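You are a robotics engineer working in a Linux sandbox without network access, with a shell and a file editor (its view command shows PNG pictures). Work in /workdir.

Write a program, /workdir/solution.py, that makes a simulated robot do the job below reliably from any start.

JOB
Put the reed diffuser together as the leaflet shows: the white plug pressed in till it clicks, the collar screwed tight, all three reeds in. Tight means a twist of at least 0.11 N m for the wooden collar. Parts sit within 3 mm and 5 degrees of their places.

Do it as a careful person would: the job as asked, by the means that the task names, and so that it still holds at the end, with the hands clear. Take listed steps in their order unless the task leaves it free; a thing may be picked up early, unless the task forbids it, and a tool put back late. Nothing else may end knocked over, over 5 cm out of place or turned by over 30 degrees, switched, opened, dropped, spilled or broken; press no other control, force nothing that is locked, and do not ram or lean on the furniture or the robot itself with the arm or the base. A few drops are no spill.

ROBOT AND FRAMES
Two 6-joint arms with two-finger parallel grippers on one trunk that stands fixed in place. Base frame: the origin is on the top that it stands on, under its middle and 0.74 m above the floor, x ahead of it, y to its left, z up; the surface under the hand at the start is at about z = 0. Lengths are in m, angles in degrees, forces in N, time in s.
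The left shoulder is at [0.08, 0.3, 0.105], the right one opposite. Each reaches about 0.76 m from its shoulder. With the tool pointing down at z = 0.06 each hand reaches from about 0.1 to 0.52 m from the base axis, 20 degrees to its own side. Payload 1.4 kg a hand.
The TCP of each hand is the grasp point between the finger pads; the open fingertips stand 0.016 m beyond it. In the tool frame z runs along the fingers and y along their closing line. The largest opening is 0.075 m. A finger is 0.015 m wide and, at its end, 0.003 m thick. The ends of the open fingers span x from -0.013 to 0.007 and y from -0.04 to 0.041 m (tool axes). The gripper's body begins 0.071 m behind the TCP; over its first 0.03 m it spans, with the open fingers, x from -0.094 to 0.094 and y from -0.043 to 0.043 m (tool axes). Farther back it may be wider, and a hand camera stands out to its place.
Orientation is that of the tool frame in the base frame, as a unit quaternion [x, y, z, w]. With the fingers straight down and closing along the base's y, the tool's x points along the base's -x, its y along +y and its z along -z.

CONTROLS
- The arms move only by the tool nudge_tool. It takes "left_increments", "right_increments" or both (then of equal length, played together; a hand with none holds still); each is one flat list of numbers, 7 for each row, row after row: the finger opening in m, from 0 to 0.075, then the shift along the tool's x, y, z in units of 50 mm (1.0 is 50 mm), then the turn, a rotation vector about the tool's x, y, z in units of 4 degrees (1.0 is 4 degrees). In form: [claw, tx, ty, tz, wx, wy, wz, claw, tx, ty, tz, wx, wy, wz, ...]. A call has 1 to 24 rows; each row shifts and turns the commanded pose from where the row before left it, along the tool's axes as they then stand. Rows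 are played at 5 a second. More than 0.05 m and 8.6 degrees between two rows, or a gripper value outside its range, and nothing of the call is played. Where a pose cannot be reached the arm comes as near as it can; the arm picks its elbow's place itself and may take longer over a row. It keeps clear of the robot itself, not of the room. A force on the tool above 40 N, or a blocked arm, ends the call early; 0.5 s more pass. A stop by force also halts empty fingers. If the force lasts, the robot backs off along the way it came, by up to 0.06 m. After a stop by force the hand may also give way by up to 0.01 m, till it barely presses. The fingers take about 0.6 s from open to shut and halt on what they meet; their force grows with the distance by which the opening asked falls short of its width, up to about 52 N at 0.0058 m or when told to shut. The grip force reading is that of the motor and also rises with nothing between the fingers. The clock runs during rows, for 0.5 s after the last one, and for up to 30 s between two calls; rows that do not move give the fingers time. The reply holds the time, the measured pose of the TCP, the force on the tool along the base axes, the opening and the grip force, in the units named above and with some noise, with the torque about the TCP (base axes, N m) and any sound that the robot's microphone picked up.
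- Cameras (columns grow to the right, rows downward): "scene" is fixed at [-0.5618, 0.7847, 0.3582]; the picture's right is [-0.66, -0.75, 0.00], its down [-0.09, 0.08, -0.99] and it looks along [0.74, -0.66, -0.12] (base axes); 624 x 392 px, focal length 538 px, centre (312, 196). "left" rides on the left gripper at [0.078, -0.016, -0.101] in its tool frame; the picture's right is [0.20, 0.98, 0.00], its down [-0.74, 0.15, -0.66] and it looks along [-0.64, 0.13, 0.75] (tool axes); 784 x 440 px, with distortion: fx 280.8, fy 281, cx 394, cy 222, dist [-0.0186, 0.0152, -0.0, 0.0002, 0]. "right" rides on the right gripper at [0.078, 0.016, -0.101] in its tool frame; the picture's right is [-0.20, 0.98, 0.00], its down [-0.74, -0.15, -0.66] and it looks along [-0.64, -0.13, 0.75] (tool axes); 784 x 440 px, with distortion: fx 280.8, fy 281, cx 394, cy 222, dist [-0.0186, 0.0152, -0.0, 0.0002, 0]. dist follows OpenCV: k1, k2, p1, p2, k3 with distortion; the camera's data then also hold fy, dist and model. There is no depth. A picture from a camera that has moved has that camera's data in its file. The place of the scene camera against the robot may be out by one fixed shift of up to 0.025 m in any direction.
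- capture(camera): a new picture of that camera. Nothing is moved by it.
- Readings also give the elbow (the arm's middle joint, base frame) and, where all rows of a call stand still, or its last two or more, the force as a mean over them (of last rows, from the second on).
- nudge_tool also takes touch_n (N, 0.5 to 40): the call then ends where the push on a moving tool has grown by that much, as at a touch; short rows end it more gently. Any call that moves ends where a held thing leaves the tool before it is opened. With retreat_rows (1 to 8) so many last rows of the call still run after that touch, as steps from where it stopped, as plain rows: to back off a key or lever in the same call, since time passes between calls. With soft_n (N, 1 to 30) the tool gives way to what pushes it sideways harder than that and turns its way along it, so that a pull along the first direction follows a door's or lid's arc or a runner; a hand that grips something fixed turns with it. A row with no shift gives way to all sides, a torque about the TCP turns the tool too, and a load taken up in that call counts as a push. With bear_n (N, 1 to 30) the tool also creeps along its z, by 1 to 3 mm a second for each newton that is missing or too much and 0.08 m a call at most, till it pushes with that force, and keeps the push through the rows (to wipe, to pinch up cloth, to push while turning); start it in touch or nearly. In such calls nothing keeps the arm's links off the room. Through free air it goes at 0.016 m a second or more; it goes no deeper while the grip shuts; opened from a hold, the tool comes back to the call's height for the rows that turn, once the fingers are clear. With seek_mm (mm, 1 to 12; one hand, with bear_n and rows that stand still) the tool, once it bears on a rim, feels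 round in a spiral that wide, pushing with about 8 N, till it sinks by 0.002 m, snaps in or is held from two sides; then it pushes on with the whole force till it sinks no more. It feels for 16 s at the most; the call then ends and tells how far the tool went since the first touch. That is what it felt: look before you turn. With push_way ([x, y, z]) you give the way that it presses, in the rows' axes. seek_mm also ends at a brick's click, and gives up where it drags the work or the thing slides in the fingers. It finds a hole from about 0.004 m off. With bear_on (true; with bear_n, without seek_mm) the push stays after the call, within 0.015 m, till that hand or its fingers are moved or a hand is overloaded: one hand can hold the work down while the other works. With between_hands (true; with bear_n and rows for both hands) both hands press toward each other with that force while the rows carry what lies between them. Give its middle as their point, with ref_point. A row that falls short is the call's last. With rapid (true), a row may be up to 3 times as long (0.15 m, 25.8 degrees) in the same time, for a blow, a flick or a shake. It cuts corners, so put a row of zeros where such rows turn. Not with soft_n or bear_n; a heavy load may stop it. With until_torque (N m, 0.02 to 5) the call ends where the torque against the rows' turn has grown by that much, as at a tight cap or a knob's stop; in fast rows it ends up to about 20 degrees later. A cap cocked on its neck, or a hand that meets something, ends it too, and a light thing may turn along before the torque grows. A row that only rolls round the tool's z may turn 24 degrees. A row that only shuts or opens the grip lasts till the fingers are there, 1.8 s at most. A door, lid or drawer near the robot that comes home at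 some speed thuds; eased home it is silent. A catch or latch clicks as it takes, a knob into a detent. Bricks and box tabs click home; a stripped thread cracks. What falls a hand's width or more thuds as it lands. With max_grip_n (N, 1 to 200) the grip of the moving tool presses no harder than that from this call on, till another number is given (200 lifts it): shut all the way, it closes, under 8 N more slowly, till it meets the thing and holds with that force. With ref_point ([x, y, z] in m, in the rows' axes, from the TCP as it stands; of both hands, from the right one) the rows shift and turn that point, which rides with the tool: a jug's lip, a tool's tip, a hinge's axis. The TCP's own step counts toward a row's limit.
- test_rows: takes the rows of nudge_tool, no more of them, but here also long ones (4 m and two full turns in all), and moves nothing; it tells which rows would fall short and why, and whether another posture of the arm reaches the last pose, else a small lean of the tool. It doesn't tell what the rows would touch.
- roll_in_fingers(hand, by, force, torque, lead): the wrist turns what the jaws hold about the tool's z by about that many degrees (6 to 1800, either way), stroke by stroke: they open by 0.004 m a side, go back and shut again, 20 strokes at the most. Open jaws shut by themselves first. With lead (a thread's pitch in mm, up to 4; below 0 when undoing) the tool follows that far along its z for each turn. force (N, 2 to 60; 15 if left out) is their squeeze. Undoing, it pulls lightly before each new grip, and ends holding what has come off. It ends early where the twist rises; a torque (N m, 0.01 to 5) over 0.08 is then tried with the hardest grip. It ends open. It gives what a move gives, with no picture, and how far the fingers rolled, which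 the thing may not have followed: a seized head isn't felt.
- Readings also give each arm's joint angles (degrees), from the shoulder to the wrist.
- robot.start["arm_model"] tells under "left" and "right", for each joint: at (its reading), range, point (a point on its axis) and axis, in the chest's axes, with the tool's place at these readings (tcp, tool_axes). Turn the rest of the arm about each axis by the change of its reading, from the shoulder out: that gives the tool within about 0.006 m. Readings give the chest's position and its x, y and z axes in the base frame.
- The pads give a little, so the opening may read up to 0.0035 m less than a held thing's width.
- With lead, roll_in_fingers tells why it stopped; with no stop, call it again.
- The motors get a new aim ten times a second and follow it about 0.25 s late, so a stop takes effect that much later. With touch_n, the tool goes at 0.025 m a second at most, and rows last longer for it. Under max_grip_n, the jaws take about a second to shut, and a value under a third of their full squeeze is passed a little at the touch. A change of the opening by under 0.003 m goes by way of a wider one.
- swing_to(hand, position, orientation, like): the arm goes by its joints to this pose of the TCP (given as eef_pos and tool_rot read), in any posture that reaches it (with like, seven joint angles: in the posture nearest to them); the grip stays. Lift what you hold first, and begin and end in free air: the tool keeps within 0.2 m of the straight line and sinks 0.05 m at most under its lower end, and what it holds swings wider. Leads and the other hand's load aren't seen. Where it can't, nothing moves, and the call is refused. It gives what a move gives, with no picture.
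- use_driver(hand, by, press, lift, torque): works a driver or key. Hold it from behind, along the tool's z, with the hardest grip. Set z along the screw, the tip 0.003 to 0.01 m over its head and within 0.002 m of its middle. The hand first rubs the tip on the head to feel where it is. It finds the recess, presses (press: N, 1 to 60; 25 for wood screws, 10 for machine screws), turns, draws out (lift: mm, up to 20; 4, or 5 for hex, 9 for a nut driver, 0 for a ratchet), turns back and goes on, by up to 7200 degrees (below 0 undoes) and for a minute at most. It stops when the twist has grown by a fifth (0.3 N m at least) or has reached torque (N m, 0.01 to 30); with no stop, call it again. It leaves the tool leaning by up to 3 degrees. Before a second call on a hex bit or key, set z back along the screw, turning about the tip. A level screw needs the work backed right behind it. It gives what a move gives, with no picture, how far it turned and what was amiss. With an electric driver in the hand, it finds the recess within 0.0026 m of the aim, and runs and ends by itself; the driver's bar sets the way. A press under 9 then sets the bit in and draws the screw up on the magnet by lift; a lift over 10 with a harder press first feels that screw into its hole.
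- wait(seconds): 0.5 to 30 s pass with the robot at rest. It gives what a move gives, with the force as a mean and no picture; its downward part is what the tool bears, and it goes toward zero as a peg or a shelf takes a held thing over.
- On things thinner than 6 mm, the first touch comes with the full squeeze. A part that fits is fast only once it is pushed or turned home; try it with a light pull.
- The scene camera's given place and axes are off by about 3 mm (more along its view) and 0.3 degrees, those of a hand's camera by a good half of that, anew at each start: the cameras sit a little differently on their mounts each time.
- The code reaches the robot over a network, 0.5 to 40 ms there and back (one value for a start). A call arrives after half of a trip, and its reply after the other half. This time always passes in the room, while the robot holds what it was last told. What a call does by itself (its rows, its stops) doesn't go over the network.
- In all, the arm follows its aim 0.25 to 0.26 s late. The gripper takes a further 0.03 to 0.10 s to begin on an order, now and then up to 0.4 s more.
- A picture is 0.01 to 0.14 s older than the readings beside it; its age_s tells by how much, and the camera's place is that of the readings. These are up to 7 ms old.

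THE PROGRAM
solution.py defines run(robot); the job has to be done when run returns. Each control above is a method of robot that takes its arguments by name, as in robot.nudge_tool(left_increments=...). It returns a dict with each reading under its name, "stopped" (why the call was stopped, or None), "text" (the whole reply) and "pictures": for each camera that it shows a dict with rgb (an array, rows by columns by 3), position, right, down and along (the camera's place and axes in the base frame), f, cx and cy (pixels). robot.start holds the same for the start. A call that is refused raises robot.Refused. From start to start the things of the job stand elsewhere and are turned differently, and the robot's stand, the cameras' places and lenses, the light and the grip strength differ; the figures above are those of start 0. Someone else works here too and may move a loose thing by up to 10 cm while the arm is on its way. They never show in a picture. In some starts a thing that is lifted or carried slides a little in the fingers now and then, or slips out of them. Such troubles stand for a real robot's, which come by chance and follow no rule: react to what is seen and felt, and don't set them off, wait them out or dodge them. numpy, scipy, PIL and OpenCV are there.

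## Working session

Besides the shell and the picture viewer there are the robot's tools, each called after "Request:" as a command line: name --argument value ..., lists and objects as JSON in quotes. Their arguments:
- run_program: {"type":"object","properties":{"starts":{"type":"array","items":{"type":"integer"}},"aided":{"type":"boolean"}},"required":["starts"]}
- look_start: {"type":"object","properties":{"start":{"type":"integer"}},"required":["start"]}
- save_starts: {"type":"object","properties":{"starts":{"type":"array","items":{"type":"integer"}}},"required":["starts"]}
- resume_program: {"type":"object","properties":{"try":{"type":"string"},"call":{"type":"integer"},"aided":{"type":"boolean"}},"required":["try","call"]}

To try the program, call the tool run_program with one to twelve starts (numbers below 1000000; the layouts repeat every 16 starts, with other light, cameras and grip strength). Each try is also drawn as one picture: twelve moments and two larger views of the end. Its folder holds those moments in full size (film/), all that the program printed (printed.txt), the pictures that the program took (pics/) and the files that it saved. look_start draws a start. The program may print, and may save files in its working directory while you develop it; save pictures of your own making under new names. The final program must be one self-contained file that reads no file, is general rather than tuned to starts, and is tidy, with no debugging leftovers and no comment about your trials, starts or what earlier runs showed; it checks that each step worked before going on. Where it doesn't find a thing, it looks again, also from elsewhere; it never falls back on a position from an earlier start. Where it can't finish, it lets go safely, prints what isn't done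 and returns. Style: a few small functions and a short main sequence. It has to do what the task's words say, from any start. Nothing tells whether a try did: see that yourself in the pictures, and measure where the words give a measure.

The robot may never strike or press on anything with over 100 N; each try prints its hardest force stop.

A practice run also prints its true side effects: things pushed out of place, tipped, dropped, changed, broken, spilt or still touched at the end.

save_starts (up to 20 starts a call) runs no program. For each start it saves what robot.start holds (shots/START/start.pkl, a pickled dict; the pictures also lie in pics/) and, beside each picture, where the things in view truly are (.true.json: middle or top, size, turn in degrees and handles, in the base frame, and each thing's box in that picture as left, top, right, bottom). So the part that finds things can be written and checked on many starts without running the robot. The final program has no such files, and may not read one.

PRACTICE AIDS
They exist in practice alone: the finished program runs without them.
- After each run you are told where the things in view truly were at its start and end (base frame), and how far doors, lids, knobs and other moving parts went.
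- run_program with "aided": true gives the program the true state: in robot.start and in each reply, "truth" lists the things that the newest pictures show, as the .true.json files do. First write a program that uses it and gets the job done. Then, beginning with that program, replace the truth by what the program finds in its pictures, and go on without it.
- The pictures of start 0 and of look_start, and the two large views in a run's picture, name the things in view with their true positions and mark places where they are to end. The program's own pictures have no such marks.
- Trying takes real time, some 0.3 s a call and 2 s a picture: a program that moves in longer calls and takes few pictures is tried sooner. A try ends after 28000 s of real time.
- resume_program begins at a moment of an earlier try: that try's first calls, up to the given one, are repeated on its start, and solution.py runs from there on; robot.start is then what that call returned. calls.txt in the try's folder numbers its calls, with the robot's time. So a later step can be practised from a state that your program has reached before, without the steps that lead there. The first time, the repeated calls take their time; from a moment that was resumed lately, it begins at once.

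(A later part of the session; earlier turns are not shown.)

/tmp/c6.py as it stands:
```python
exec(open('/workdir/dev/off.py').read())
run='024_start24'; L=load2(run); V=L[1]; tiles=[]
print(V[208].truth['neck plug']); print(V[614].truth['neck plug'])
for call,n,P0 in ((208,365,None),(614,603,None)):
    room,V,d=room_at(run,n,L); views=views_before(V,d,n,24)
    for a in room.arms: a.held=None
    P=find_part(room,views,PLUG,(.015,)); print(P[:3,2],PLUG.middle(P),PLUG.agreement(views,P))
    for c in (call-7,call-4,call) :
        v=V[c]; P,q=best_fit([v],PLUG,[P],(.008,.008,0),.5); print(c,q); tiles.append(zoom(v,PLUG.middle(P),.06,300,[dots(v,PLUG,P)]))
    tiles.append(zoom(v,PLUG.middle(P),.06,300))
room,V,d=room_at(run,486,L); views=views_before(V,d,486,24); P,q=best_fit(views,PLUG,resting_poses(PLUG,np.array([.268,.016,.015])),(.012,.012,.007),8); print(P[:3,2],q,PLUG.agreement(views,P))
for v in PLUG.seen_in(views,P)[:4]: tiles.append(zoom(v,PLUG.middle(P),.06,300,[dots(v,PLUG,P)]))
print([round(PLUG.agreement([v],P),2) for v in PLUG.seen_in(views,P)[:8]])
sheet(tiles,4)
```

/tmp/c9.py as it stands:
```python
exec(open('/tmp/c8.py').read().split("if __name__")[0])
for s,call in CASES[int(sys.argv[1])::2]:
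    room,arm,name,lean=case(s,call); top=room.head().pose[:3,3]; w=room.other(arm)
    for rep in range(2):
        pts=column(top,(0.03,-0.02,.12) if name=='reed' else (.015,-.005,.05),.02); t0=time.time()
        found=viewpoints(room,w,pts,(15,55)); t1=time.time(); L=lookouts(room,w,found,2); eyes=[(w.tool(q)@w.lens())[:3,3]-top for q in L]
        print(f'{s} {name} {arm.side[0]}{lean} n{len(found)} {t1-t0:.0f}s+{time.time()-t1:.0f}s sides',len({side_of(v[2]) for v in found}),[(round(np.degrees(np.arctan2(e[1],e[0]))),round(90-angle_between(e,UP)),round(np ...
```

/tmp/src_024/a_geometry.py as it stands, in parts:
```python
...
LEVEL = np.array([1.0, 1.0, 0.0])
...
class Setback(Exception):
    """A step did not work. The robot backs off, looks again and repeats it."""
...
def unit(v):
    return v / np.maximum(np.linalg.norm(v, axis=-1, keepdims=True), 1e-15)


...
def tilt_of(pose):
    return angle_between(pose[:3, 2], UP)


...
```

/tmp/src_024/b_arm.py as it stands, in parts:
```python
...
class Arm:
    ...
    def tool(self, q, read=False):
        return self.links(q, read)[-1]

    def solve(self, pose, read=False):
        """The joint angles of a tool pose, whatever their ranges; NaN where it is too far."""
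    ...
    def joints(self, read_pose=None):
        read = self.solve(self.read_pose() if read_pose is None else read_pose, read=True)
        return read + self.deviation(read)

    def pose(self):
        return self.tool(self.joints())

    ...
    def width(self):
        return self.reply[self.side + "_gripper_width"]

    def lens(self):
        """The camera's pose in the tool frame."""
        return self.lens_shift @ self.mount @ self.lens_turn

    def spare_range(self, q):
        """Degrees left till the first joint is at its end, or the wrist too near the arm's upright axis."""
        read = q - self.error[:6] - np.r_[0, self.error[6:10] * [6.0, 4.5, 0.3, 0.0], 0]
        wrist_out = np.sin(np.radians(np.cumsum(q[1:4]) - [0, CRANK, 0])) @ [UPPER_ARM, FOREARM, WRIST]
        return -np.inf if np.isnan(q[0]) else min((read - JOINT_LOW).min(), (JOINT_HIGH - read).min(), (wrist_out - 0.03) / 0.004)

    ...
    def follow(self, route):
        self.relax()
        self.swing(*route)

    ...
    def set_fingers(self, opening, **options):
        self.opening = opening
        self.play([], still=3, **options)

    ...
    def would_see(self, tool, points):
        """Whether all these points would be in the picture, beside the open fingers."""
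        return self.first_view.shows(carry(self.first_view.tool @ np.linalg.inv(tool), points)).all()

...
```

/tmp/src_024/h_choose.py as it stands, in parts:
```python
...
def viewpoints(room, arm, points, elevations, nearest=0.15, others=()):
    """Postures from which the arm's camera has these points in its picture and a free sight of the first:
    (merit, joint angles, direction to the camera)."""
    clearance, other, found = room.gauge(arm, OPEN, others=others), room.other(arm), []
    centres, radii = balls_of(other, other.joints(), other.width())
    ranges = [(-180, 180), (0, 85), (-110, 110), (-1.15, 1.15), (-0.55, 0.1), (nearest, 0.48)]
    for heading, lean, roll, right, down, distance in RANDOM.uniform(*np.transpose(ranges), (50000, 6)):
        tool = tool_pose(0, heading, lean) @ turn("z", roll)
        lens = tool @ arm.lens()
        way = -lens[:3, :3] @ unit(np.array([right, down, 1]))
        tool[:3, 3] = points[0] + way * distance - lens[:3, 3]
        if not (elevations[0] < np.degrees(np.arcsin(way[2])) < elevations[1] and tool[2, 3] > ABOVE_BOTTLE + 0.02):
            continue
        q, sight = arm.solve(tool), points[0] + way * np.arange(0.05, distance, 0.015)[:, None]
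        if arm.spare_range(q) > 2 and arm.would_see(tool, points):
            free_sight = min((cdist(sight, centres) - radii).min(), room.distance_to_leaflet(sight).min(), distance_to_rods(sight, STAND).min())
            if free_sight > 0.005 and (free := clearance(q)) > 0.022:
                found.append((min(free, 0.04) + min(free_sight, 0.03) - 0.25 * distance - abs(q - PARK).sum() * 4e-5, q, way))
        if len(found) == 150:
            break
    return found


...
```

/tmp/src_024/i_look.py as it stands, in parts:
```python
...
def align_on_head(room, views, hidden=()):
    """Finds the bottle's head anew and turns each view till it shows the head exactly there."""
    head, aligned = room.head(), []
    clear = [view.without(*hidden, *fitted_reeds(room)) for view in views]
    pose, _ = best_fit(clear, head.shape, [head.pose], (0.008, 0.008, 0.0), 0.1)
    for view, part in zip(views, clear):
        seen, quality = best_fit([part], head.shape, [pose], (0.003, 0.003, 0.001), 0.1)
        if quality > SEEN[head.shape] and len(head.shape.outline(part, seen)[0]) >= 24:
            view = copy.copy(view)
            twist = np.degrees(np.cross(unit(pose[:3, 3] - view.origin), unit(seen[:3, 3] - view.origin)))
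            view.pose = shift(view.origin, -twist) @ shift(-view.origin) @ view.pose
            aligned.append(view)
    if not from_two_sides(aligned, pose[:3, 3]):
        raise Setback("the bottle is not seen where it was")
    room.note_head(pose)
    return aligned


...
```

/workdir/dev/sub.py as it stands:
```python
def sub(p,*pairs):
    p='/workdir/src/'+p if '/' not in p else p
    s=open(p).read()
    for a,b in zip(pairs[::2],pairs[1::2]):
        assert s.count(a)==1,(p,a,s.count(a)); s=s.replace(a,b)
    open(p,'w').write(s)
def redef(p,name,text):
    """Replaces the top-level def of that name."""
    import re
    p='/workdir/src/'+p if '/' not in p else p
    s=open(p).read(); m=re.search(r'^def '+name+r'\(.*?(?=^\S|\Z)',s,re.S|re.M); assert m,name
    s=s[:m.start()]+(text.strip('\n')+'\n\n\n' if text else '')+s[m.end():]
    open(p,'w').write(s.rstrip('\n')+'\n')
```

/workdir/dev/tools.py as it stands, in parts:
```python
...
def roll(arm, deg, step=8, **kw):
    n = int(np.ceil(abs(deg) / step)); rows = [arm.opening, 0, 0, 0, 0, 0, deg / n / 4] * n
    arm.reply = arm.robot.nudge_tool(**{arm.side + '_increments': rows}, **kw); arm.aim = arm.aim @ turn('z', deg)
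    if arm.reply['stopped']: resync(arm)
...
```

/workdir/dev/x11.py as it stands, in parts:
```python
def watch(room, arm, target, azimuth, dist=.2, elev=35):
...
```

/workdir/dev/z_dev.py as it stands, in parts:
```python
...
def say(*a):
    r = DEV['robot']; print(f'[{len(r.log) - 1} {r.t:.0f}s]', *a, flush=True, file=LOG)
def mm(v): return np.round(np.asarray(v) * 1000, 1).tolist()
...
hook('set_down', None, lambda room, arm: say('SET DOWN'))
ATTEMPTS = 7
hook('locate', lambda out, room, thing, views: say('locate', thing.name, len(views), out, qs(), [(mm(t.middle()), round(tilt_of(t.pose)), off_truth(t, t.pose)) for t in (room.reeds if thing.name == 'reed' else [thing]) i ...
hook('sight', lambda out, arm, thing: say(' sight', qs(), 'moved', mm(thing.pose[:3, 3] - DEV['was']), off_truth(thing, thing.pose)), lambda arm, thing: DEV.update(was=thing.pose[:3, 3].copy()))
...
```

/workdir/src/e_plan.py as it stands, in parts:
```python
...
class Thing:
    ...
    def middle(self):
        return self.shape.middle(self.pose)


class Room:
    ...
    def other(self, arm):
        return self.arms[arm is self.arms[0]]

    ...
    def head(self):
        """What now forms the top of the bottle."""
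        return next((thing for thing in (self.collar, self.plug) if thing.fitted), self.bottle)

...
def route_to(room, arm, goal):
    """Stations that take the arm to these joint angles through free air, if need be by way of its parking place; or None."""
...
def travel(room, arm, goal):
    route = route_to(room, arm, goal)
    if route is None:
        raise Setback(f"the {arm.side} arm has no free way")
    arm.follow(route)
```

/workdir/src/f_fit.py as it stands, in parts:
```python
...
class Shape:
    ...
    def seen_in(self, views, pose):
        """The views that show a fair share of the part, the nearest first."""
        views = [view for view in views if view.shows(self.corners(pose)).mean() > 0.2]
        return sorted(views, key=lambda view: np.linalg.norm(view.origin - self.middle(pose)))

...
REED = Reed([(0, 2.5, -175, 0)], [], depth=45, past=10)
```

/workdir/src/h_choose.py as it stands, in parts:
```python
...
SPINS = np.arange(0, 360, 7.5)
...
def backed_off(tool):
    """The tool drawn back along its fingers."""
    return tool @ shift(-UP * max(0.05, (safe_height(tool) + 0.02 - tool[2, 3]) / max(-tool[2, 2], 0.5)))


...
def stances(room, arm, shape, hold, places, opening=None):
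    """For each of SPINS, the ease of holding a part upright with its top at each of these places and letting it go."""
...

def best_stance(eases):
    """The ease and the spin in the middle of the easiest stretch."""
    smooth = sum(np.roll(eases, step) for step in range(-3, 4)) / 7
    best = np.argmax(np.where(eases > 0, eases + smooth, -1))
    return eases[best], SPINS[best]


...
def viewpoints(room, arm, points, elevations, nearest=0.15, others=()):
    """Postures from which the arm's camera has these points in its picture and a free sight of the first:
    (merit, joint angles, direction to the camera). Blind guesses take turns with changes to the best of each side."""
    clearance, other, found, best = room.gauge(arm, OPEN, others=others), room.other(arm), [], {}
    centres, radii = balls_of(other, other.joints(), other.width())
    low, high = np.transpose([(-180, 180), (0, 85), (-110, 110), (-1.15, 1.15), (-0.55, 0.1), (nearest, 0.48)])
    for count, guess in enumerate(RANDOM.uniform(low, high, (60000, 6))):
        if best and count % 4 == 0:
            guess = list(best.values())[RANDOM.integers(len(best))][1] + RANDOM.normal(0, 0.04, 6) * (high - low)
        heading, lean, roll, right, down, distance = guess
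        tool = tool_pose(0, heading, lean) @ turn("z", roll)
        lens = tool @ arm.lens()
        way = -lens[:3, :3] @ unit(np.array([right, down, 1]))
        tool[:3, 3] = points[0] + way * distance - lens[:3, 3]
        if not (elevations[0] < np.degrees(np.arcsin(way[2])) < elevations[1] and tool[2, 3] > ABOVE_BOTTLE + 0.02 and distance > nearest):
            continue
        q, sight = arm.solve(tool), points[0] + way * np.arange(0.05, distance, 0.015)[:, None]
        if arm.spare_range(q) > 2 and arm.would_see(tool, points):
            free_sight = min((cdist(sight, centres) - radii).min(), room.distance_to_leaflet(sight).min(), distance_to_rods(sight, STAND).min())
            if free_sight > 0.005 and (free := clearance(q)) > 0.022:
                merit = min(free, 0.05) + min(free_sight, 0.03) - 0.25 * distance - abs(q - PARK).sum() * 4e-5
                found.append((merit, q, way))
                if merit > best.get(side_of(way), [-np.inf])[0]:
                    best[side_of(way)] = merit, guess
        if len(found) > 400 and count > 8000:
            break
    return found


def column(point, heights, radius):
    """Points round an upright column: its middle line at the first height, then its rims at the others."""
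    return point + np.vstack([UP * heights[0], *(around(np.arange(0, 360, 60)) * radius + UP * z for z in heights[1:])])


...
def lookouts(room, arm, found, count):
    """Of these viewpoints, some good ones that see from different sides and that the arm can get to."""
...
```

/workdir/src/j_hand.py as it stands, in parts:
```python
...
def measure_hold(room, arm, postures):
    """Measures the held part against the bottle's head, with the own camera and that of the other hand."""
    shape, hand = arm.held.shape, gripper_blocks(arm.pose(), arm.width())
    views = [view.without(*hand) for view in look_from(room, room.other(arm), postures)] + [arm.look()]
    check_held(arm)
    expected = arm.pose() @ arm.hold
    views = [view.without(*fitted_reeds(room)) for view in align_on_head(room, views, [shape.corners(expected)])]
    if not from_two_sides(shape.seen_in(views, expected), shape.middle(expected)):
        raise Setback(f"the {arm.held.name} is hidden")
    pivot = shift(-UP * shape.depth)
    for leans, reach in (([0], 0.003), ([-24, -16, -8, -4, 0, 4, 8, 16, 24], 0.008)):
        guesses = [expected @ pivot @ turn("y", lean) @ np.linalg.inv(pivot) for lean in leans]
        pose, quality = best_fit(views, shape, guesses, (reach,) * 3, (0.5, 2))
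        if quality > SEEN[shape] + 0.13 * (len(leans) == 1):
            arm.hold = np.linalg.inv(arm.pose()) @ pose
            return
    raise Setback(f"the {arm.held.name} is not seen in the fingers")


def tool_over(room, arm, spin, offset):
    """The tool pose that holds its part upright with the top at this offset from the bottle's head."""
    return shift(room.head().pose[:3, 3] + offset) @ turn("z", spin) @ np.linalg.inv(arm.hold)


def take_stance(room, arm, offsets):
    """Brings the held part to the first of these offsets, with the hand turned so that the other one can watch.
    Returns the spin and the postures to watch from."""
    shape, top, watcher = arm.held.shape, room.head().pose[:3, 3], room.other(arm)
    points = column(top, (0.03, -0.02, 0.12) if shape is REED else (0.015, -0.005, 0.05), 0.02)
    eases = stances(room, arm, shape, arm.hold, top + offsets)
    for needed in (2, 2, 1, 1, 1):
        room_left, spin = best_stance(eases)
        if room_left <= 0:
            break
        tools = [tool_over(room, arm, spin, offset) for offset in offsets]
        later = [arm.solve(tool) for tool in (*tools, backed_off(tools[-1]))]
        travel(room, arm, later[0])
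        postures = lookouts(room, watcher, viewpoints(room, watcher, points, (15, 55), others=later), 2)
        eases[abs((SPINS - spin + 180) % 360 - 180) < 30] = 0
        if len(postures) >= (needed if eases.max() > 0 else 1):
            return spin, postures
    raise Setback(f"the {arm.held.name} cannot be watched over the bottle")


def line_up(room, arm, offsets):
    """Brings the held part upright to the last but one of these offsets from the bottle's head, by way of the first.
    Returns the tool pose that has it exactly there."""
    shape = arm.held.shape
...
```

```bash
cd /workdir && cat > /tmp/e7.py <<'E'
exec(open('/workdir/dev/sub.py').read())
sub('h_choose.py','min(free, 0.05) +','min(free, 0.04) +','        if len(found) > 400 and count > 8000:','        if count > 8000 and len(best) > 8:','if best and count % 4 == 0:','if best and count % 4 == 0 and len(found) < 100 * len(best):')
redef('i_look.py','from_two_sides','''
def from_two_sides(eyes, point, least=0.3):
    ways = [unit((eye - point) * LEVEL) for eye in eyes]
    return any(abs(np.cross(a, b)[2]) > least for a, b in itertools.combinations(ways, 2))
''')
sub('i_look.py','from_two_sides(aligned, pose[:3, 3])','from_two_sides([view.origin for view in aligned], pose[:3, 3])')
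sub('j_hand.py','from_two_sides(shape.seen_in(views, expected), shape.middle(expected))','from_two_sides([view.origin for view in shape.seen_in(views, expected)], shape.middle(expected))')
redef('j_hand.py','take_stance','''
def take_stance(room, arm, offsets):
    """Brings the held part to the first of these offsets, with the hand turned so that the other one can watch.
    Returns the spin and the postures to watch from."""
    shape, top, watcher = arm.held.shape, room.head().pose[:3, 3], room.other(arm)
    points = column(top, (0.03, -0.02, 0.12) if shape is REED else (0.015, -0.005, 0.05), 0.02)
    eases = stances(room, arm, shape, arm.hold, top + offsets)
    for attempt in range(4):
        spin = easiest_spin(eases)
        if spin is None:
            break
        eases[abs((SPINS - spin + 180) % 360 - 180) < 30] = 0
        tools = [tool_over(room, arm, spin, offset) for offset in offsets]
        later = [arm.solve(tool) for tool in (*tools, backed_off(tools[-1]))]
        travel(room, arm, later[0])
        postures = lookouts(room, watcher, viewpoints(room, watcher, points, (15, 55), others=later), 2)
        eyes = [watcher.eye(watcher.tool(q)) for q in postures]
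        if (attempt > 1 or eases.max() <= 0) and arm.would_see(tools[0], top):
            eyes.append(arm.eye(tools[0]))
        if from_two_sides(eyes, top, 0.45):
            return spin, postures
    raise Setback(f"the {arm.held.name} cannot be watched over the bottle")
''')
redef('h_choose.py','best_stance','''
def easiest_spin(eases):
    """The spin in the middle of the easiest stretch, or None."""
    smooth = sum(np.roll(eases, step) for step in range(-3, 4)) / 7
    return SPINS[np.argmax(np.where(eases > 0, eases + smooth, -1))] if eases.max() > 0 else None
''')
sub('b_arm.py','''    def spare_range(self''','''    def eye(self, tool):
        return (tool @ self.lens())[:3, 3]

    def spare_range(self''')
E
python /tmp/e7.py; export OMP_NUM_THREADS=1; python /tmp/c9.py 0 > /tmp/o0 2>&1 & python /tmp/c9.py 1 > /tmp/o1 2>&1; wait; cat /tmp/o0 /tmp/o1; grep -h "stroke by\|stance" runs/024*/trace.txt | cut -d']' -f2 | awk '{print $1,$(NF-1),$NF}' | sort | uniq -c | sort -rn | head -20
```

```text
25 reed r40 n659 5s+0s sides 11 [(130, 32, 22, 40), (65, 24, 24, 38)]
25 reed r40 n417 4s+0s sides 11 [(125, 25, 25, 42), (61, 24, 26, 42)]
28 reed r40 n435 20s+14s sides 9 [(43, 28, 30, 26), (98, 27, 29, 28)]
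28 reed r40 n402 24s+23s sides 4 []
24 plug r50 n891 6s+0s sides 11 [(101, 27, 19, 43), (37, 20, 21, 41)]
24 plug r50 n937 4s+0s sides 12 [(98, 32, 20, 41), (33, 22, 22, 39)]
31 reed r40 n656 4s+0s sides 11 [(99, 36, 18, 37), (15, 26, 21, 41)]
31 reed r40 n656 5s+0s sides 10 [(137, 54, 18, 35), (70, 34, 18, 39)]
29 reed l50 n721 13s+0s sides 9 [(-49, 32, 25, 37), (-115, 44, 23, 47)]
29 reed l50 n232 4s+7s sides 10 [(-163, 24, 25, 42), (-82, 26, 18, 40)]
34 reed l40 n530 3s+0s sides 9 [(-77, 32, 19, 43), (-145, 33, 17, 25)]
34 reed l40 n577 4s+0s sides 9 [(-77, 30, 22, 46), (-147, 34, 23, 36)]
28 reed r40 n549 11s+26s sides 9 [(58, 32, 29, 42), (126, 36, 25, 23)]
28 reed r40 n453 13s+25s sides 9 [(168, 25, 29, 41), (76, 25, 30, 76)]
24 plug l30 n620 5s+4s sides 12 [(-33, 20, 30, 41), (-101, 40, 19, 39)]
24 plug l30 n533 5s+1s sides 12 [(-26, 20, 28, 42), (-95, 37, 22, 39)]
35 reed l40 n685 6s+7s sides 12 [(-97, 41, 20, 42), (-159, 29, 21, 33)]
35 reed l40 n750 5s+0s sides 12 [(-144, 48, 17, 38), (-76, 24, 20, 47)]
     57 stance 2 lookouts
      4 stroke 20 120.0
      3 stroke 20 127.5
      2 stroke 30 112.5
      2 stroke 20 112.5
      1 stroke 40 112.5
      1 stroke 40 105.0
      1 stroke 30 135.0
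      1 stroke 30 105.0
      1 stroke 20 135.0
      1 stroke 20 105.0
      1 stroke 10 90.0
```

```bash
cd /workdir && cat > /tmp/e8.py <<'E'
exec(open('/workdir/dev/sub.py').read())
sub('j_hand.py','''    points = column(top, (0.03, -0.02, 0.12) if shape is REED else (0.015, -0.005, 0.05), 0.02)
''','','''        travel(room, arm, later[0])
''','''        travel(room, arm, later[0])
        points = column(top, (0.03, -0.02, 0.12 - 0.015 * attempt) if shape is REED else (0.015, -0.005, 0.05), 0.02)
''')
sub('/workdir/dev/z_dev.py','ATTEMPTS = 7\n','')
E
python /tmp/e8.py; cat > dev/z_fault.py <<'E'

# ================= dev: drops on purpose, to practise the recovery
import os
START = int(os.getcwd().split('start')[-1].split('_')[0]) if 'start' in os.getcwd() else 0
FAULT = np.random.default_rng(START)
PLAN = {['plug', 'collar'][START % 2]: 1, 'reed': 1 + START // 2 % 3}
COUNT = {}
_take_stance = take_stance
def take_stance(room, arm, offsets):
    name = arm.held.name; COUNT[name] = COUNT.get(name, 0) + 1
    if PLAN.get(name) == COUNT[name]:
        spin = easiest_spin(stances(room, arm, arm.held.shape, arm.hold, room.head().pose[:3, 3] + offsets))
        route = [arm.joints(), *route_to(room, arm, arm.solve(tool_over(room, arm, spin, offsets[0])))]
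        at = FAULT.uniform(0.1, 0.9) * (len(route) - 1); k = int(at)
        arm.follow([*route[1:k + 1], route[k] + (route[k + 1] - route[k]) * (at - k)])
        say('DROP', name, mm(arm.held.shape.middle(arm.pose() @ arm.hold)), round(tilt_of(arm.pose() @ arm.hold)))
        arm.set_fingers(arm.width() + 0.008); arm.set_fingers(0.0)
        raise Setback('dropped on purpose')
    return _take_stance(room, arm, offsets)
E
./build.sh dev/z_dev.py dev/z_fault.py; head -3 runs/024_start24/trace.txt >/dev/null; grep -n "getcwd\|open('" dev/z_dev.py | head -3; cp -r src /tmp/src_025; export OMP_NUM_THREADS=1; python /tmp/t3.py 0 4 > /tmp/o0 2>&1 & python /tmp/t3.py 1 4 > /tmp/o1 2>&1; wait; cat /tmp/o0 /tmp/o1 | cut -d'|' -f2- | sed 's/([0-9]*s)//g'; python /tmp/c6.py
```

```text
22:LOG = open('trace.txt', 'w')
111:        pickle.dump(dict(log=rec.log, errors=[a.error for a in DEV['room'].arms]), open('log.pkl', 'wb'))
112:        pickle.dump((rec.start, DEV.get('snaps', [])), open('snaps.pkl', 'wb'))
 p l30 side l70 over NONE | c l20 side NONE r100 over r150 | R r60 lying l60
 p l20 side l70 over l150 | c r40 side r60 over l150 | R l30 lying NONE NONE
 p l30 side NONE NONE over r150 | c r20 side l60 over r150 | R l70 lying NONE r130
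 p l20 side r80 over l150 | c l20 side r80 over l150 | R r40 lying r60
 p l20 side l60 over l150 | c l30 side l50 over l150 | R l40 lying r80
 p l30 side NONE l120 over l150 | c l20 side r70 over l150 | R r40 lying l70
 p l20 side l80 over l150 | c l20 side l60 over r160 | R l40 lying r60
 p r20 side l80 over r150 | c l30 side NONE l110 over r150 | R r40 lying l100
{'name': 'neck plug', 'centre': [0.194, -0.088, 0.01], 'size': [0.03, 0.03, 0.02], 'yaw': -53.0, 'tilt': 180, 'foot_top_z': [0.0, 0.02]}
{'name': 'neck plug', 'centre': [0.267, 0.014, 0.014], 'size': [0.03, 0.03, 0.02], 'yaw': -178.0, 'tilt': 73, 'foot_top_z': [-0.01, 0.037]}
[ 0.0093 -0.0638 -0.9979] [ 0.194  -0.086   0.0109] 0.8498086761322069
201 0.8143969758326173
204 0.708924447040574
208 0.6662130115128924
[ 0.3046 -0.9034  0.3019] [0.2679 0.0156 0.0143] 0.831533259621301
607 0.8128922644244644
610 0.8210081909134795
614 0.6621775259322757
[ 0.3127 -0.9105  0.2705] 0.7570381384986196 0.8337786287474538
[np.float64(0.97), np.float64(0.85), np.float64(0.76), np.float64(0.79), np.float64(0.99), np.float64(0.76), np.float64(0.76), np.float64(0.8)]
```

```bash
cd /workdir && cat build.sh && wc -l src/*.py solution.py && cat dev/z_fault.py && cat dev/z_dev.py && ls runs | tail -5
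```

```text
#!/bin/bash
cd /workdir; cat src/[a-y]_*.py "$@" > solution.py; python -c "import ast,sys; ast.parse(open('solution.py').read())"
    85 src/a_geometry.py
   216 src/b_arm.py
    81 src/c_view.py
    77 src/d_calibrate.py
   165 src/e_plan.py
   231 src/f_fit.py
   191 src/g_find.py
   207 src/h_choose.py
   187 src/i_look.py
   189 src/j_hand.py
   134 src/k_steps.py
    64 src/m_main.py
  1959 solution.py
  3786 total

# ================= dev: drops on purpose, to practise the recovery
import os
START = int(os.getcwd().split('start')[-1].split('_')[0]) if 'start' in os.getcwd() else 0
FAULT = np.random.default_rng(START)
PLAN = {['plug', 'collar'][START % 2]: 1, 'reed': 1 + START // 2 % 3}
COUNT = {}
_take_stance = take_stance
def take_stance(room, arm, offsets):
    name = arm.held.name; COUNT[name] = COUNT.get(name, 0) + 1
    if PLAN.get(name) == COUNT[name]:
        spin = easiest_spin(stances(room, arm, arm.held.shape, arm.hold, room.head().pose[:3, 3] + offsets))
        route = [arm.joints(), *route_to(room, arm, arm.solve(tool_over(room, arm, spin, offsets[0])))]
        at = FAULT.uniform(0.1, 0.9) * (len(route) - 1); k = int(at)
        arm.follow([*route[1:k + 1], route[k] + (route[k + 1] - route[k]) * (at - k)])
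        say('DROP', name, mm(arm.held.shape.middle(arm.pose() @ arm.hold)), round(tilt_of(arm.pose() @ arm.hold)))
        arm.set_fingers(arm.width() + 0.008); arm.set_fingers(0.0)
        raise Setback('dropped on purpose')
    return _take_stance(room, arm, offsets)


# ================= dev instrumentation
import pickle, time, glob, traceback
np.set_printoptions(precision=4, suppress=True, linewidth=200)
G = globals(); DEV = {}; REAL = {}
class Rec:
    def __init__(s, robot):
        s.robot, s.start, s.Refused, s.log, s.truth, s.t = robot, robot.start, robot.Refused, [('start', {}, robot.start)], {}, 0
    def __getattr__(s, name):
        def call(**kw):
            t0 = time.time(); r = getattr(s.robot, name)(**kw); REAL[name] = REAL.get(name, 0) + time.time() - t0; s.t = r.get('t', s.t)
            lean = dict(r)
            if 'pictures' in r: lean['pictures'] = {k: {a: b for a, b in p.items() if a != 'rgb'} for k, p in r['pictures'].items()}
            s.log.append((name, kw, lean))
            if name == 'capture' and r.get('truth'):
                s.truth.update({t['name']: t for t in r['truth']}); s.truth['reeds'] = [t for t in r['truth'] if t['name'] == 'diffuser reed']
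            if r.get('heard'): say('  HEARD', r['heard'])
            if r.get('stopped'): say('  STOPPED', r['stopped'])
            return r
        return call
LOG = open('trace.txt', 'w')
def say(*a):
    r = DEV['robot']; print(f'[{len(r.log) - 1} {r.t:.0f}s]', *a, flush=True, file=LOG)
def mm(v): return np.round(np.asarray(v) * 1000, 1).tolist()
def hook(name, after=None, before=None):
    f = G[name]
    def g(*a, **k):
        if before: before(*a, **k)
        out = f(*a, **k)
        if after: after(out, *a, **k)
        return out
    g.__name__ = name; G[name] = g
NAMES = {'plug': 'neck plug', 'collar': 'wooden collar', 'bottle': 'diffuser bottle'}
def off_truth(thing, pose):
    T = DEV['robot'].truth
    if not T or pose is None: return ''
    mid = thing.shape.middle(pose) - (UP * .05 if thing.name == 'bottle' else 0)
    cs = T.get('reeds') if thing.name == 'reed' else [T[NAMES[thing.name]]] if NAMES[thing.name] in T else []
    if not cs: return ''
    t = min(cs, key=lambda t: np.linalg.norm(mid - t['centre']))
    return f"err {mm(mid - t['centre'])} true tilt {t['tilt']}"
def snapshot(room, tag):
    rec = DEV['robot']
    for a in room.arms: a.robot = None
    shapes = [t.shape for t in room.things]
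    state = dict(arms=[{k: v for k, v in a.__dict__.items() if k not in ('robot', 'held', 'reply', 'first_view')} for a in room.arms], held=[room.things.index(a.held) if a.held else None for a in room.arms],
                 things=[{k: v for k, v in t.__dict__.items() if k != 'shape'} for t in [room.bottle, room.plug, room.collar, *room.reeds]],
                 room={k: v for k, v in room.__dict__.items() if k in ('leaflet', 'sockets', 'boards', 'turned')}, tag=tag, t=rec.t, call=len(rec.log) - 1 + DEV.get('base', 0))
    for a in room.arms: a.robot = rec
    DEV.setdefault('snaps', []).append(copy.deepcopy(state))
    say('== ' + tag, 'call', state['call'])
Q = []
hook('best_fit', lambda out, views, shape, *a, **k: Q.append(round(float(out[1]), 2)))
def qs(): out = list(Q); Q.clear(); return out
hook('choose_pick', lambda out, room, thing, *a: say('pick', thing.name, out[0] and out[0].side, out[0] and round(angle_between(-out[1][:3, 2], thing.pose[:3, 2]))))
hook('choose_stroke', lambda out, room: say('stroke by', out[0].side, round(180 - tilt_of(out[1])), out[2]))
hook('set_down', None, lambda room, arm: say('SET DOWN'))
hook('locate', lambda out, room, thing, views: say('locate', thing.name, len(views), out, qs(), [(mm(t.middle()), round(tilt_of(t.pose)), off_truth(t, t.pose)) for t in (room.reeds if thing.name == 'reed' else [thing]) if t.pose is not None]))
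hook('sight', lambda out, arm, thing: say(' sight', qs(), 'moved', mm(thing.pose[:3, 3] - DEV['was']), off_truth(thing, thing.pose)), lambda arm, thing: DEV.update(was=thing.pose[:3, 3].copy()))
hook('grip', lambda out, arm, thing, *a: say(' grip', arm.width(), mm(out[:3, 3])))
def after_hold(out, room, arm, *a):
    now = arm.pose() @ arm.hold
    say(' hold', qs(), 'tip-head', mm(carry(now, -UP * arm.held.shape.height) - room.head().pose[:3, 3]), 'tilt', round(tilt_of(now), 1), 'H', mm(arm.hold[:3, 3]), 'part', off_truth(arm.held, now), 'head', off_truth(room.head(), room.head().pose))
hook('measure_hold', after_hold)
hook('align_on_head', lambda out, room, views, *a: say(' aligned', len(out), 'of', len(views), [int(np.linalg.norm(v.origin - room.head().pose[:3, 3]) * 100) for v in out], mm(room.head().pose[:3, 3])))
hook('sink', lambda out, arm, force, lowest, **k: say(' sink', force, 'over lowest', mm(arm.pose()[2, 3] - lowest), 'top', arm.held and mm((arm.pose() @ arm.hold)[2, 3]), arm.wrench()[:3]))
hook('stroke', lambda out, room, arm, hold, *a: say(' stroke', np.round(out, 2).tolist(), 'F', arm.wrench().round(2), 'top', mm((arm.pose() @ hold)[:3, 3])))
hook('free_sectors', lambda out, room: say('free', qs(), len(out), [(round(tilt_of(r.pose), 1), off_truth(r, r.pose)) for r in room.reeds if r.fitted]))
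hook('rib_heading', lambda out, room, views: say(' ribs', out, DEV['robot'].truth.get('neck plug', {}).get('yaw')))
hook('take_stance', lambda out, room, arm, *a: say(' stance', out[0], len(out[1]), 'lookouts'))
_lower = Arm.lower
def lower(arm, pose, depth):
    n = len(DEV['robot'].log); ok = _lower(arm, pose, depth); log = DEV['robot'].log[n:]; was = arm.reply; track = []
    for _, _, r in log:
        arm.reply = r; track.append((carry(arm.pose() @ arm.hold, -UP * arm.held.shape.height) - carry(pose @ arm.hold, -UP * arm.held.shape.height))[:2])
    arm.reply = was
    say(' lower', ok, 'off', [round(float(np.linalg.norm(t)) * 1000, 1) for t in track], 'Fz', [round(r[arm.side + '_mean force'][2], 1) for _, _, r in log if arm.side + '_mean force' in r]); return ok
Arm.lower = lower
hook('insist', None, lambda room, step, *a: snapshot(room, step.__name__))
hook('put_in_reed', None, lambda room, *a: snapshot(room, 'put_in_reed'))
_Room = Room
class Room(_Room):
    def __init__(s, robot):
        _Room.__init__(s, robot); DEV['room'] = s
_Setback_init = Setback.__init__
def _sb(s, *a):
    _Setback_init(s, *a); say('SETBACK', *a, qs())
Setback.__init__ = _sb
_run, _bearings, _insist = run, get_bearings, insist
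def run(robot):
    rec = DEV['robot'] = Rec(robot); t0 = time.time()
    if robot.start['t'] > 1:
        for f in sorted(glob.glob('/workdir/runs/*/snaps.pkl'), reverse=True):
            start, snaps = pickle.load(open(f, 'rb'))
            hit = [s for s in snaps if abs(s['t'] - robot.start['t']) < .05]
            if hit: break
        state = hit[0]; rec.start = start; DEV['base'] = state['call']; print('resumed from', f, state['tag'])
        def restore(room):
            now = rec.wait(seconds=.5)
            for t, d in zip(room.things, state['things']): t.__dict__.update(d)
            for a, d, h in zip(room.arms, state['arms'], state['held']): a.__dict__.update(d); a.reply = now; a.held = None if h is None else room.things[h]
            room.__dict__.update(state['room'])
        def insist2(room, step, *a):
            if DEV.get('go') or step.__name__.startswith(state['tag'].replace('put_in_reed', 'put_reeds')):
                DEV['go'] = True; return _insist(room, step, *a)
        G['get_bearings'], G['insist'] = restore, insist2
    try: _run(rec)
    except Exception: say(traceback.format_exc()); print(traceback.format_exc()[-400:])
    finally:
        pickle.dump(dict(log=rec.log, errors=[a.error for a in DEV['room'].arms]), open('log.pkl', 'wb'))
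        pickle.dump((rec.start, DEV.get('snaps', [])), open('snaps.pkl', 'wb'))
        say('end; real', round(time.time() - t0), 'cpu', round(time.process_time()), {k: round(v) for k, v in REAL.items()})
024_start31
024_start32
024_start33
024_start34
024_start35
```

```bash
cd /workdir && cat src/m_main.py src/k_steps.py
```

```text
# ---------------------------------------------------------------- the job

def is_parked(arm):
    return abs(arm.joints() - PARK).max() < 3


def park(room):
    for arm in sorted(room.arms, key=lambda arm: -arm.pose()[2, 3]):
        if not is_parked(arm):
            travel(room, arm, PARK)


def back_off(room):
    """Takes the hands away from the work. What they still carry stays in them."""
    for arm in room.arms:
        arm.rest()
        if arm.opening == 0 and not (arm.held and is_between_fingers(arm, arm.held.shape)):
            lost = arm.held
            let_go(arm)
            if lost:
                lost.pose = shift(-UP * lost.shape.corners(lost.pose)[:, 2].min()) @ lost.pose
        if arm.opening < OPEN and not is_parked(arm):
            rise(room, arm)
    park(room)


def insist(room, step):
    """Does a step. After a setback it backs off, finds the bottle anew and tries again."""
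    for attempt in range(ATTEMPTS):
        try:
            if attempt:
                back_off(room)
                search(room, room.bottle, thorough=attempt % 3 == 0)
            return step(room)
        except Setback as setback:
            print(f"Setback: {setback}.")
    raise Stuck("there were too many setbacks")


def give_up(room):
    """Lays down what the hands still hold and takes them away."""
    try:
        back_off(room)
        for arm in room.arms:
            if arm.held:
                set_down(room, arm)
        park(room)
    except (Stuck, Setback) as trouble:
        print(f"The hands cannot be cleared, as {trouble}.")


def run(robot):
    room, steps = Room(robot), [set_plug_in, press_plug_home, set_collar_on, screw_collar_tight, put_reeds_in]
    try:
        get_bearings(room)
        while steps:
            insist(room, steps[0])
            steps.pop(0)
        print("The diffuser is put together.")
    except (Stuck, Setback) as trouble:
        give_up(room)
        print(f"Not done, as {trouble}: {', '.join(step.__name__.replace('_', ' ') for step in steps)}.")


# ---------------------------------------------------------------- the steps of the leaflet

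ATTEMPTS = 12
GAP = 0.024  # how far over the bottle's head a part is lined up
TIGHT, SCREW_PUSH = 0.13, 25.0
TURN_STEP, MOST_TURN = 15.0, 1800.0


def bring(room, thing, offsets):
    """Fetches a thing and lines it up over the bottle. Returns the arm and the tool pose to go down from."""
    places = room.head().pose[:3, 3] + offsets
    arm = fetch(room, thing, lambda arm, hold: stances(room, arm, thing.shape, hold, places).max())
    return arm, line_up(room, arm, offsets)


def leave(room, arm):
    rise(room, arm)
    park(room)


def set_on(room, thing, top):
    """Sets a part onto the bottle's head, where its top is to come to rest at about this height."""
    offsets = np.outer([thing.shape.height + GAP, top - room.head().pose[2, 3]], UP)
    arm, hover = bring(room, thing, offsets)
    seat = hover[2, 3] - (offsets[0] - offsets[1])[2]
    arm.lower(hover, GAP + 0.002)
    sink(arm, 6, seat - 0.006)
    check_held(arm)
    if abs(arm.pose()[2, 3] - seat) > 0.006:
        raise Setback(f"the {thing.name} did not come to rest in its place")
    let_go(arm)
    thing.fitted = True
    room.note_head(room.bottle.pose)
    leave(room, arm)


def set_plug_in(room):
    if not room.plug.fitted:
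        set_on(room, room.plug, PLUG_TOP)


def press_plug_home(room):
    """Presses on the plug's rim with both fingertips till it clicks."""
    if room.has_clicked():
        return
    arm, first, length = choose_stroke(room)
    reach_for(room, arm, room.plug, shift(room.plug.pose[:3, 3] + UP * 0.014) @ turn("z", -length / 2) @ first)
    arm.set_fingers(0.021)
    lowest = arm.pose()[2, 3] - 0.018
    for force in (6, 14, 24, 32):
        if not room.has_clicked():
            sink(arm, force, lowest)
    leave(room, arm)
    if not room.has_clicked():
        raise Setback("the plug did not click in")
    room.note_head(room.plug.pose)


def set_collar_on(room):
    if not room.collar.fitted:
        set_on(room, room.collar, COLLAR_TOP_LOOSE)


def stroke(room, arm, hold, degrees):
    """Turns the gripped collar clockwise step by step. The hand pushes straight down and evens out every other force
    and torque, so the bottle stands flat and its grip on the table bears the twist. Returns the twist at each step."""
    start, twists, turned_before = arm.pose(), [], room.turned
    axis = carry(start @ hold, -UP * COLLAR.depth)
    asked = np.r_[UP * 0.6 * SCREW_PUSH, 0, 0, 0]
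    for angle in [0, 0, *np.linspace(0, degrees, int(np.ceil(degrees / TURN_STEP)) + 1)]:
        tool = spun(start, axis, -angle)
        q = arm.solve(tool)
        arm.swing(q - arm.yielding(q, asked), still=4)
        miss = np.r_[UP, np.cross(axis - tool[:3, 3], UP)] * SCREW_PUSH - arm.wrench()
        asked[:5] += 0.6 * miss[:5]
        twists += [-miss[5]] if angle else []
        room.turned = turned_before + angle
        if is_tight(twists):
            break
    arm.swing(arm.joints())
    return twists


def is_tight(twists):
    return len(twists) >= 3 and min(twists[-3:]) > TIGHT


def screw_from_one_stance(room):
    """Makes strokes till the collar is tight or the bottle has wandered. Returns the twists."""
    collar, twists = room.collar, []
    arm, first, length = choose_stroke(room)
    reach_for(room, arm, collar, shift(collar.pose[:3, 3]) @ first)
    place = collar.pose[:3, 3]
    while True:
        hold = grip(arm, collar, FULL_GRIP)
        twists += stroke(room, arm, hold, length)
        let_go(arm, 0.022)
        room.note_head(arm.pose() @ hold)
        if is_tight(twists) or room.turned > MOST_TURN or np.linalg.norm((collar.pose[:3, 3] - place) * LEVEL) > 0.007:
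            leave(room, arm)
            return twists
        arm.move(*(collar.pose @ turn("z", -back) @ first for back in np.arange(length - SPINS[1], -1, -SPINS[1])))
        arm.settle(collar.pose @ first)


def screw_collar_tight(room):
    """Screws the collar down till it is so tight that it takes the bottle along."""
    twists = screw_from_one_stance(room)
    while not is_tight(twists) and room.turned <= MOST_TURN:
        twists += screw_from_one_stance(room)
    if not is_tight(twists) or room.head_top() > COLLAR_TOP + 0.001:
        raise Setback("the collar is not down and tight")


def put_in_reed(room, reed, sector):
    """Lowers a reed into a sector of the plug till the fingers are just over the other reeds, and lets it slide home."""
    feet = np.array([sector + unit(sector) * ASIDE + UP * HOVER, sector + UP * 0.007, sector - UP * 0.031])
    arm, hover = bring(room, reed, feet + UP * REED.height)
    if not arm.lower(hover, (feet[1] - feet[2])[2]):
        raise Setback("the reed stands on the plug")
    let_go(arm, 0.01)
    reed.fitted, reed.pose = True, shift((room.collar.pose[:3, 3] + sector) * LEVEL + UP * REED_TOP)
    leave(room, arm)


def put_reeds_in(room):
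    while free := free_sectors(room):
        loose = [reed for reed in room.reeds if not reed.fitted]
        reed = min(loose, key=lambda reed: (not room.holder(reed), -reed.tries, np.linalg.norm(reed.middle() - room.bottle.middle())))
        if reed.tries >= ATTEMPTS:
            raise Stuck("a reed does not go in")
        put_in_reed(room, reed, free[0])
```

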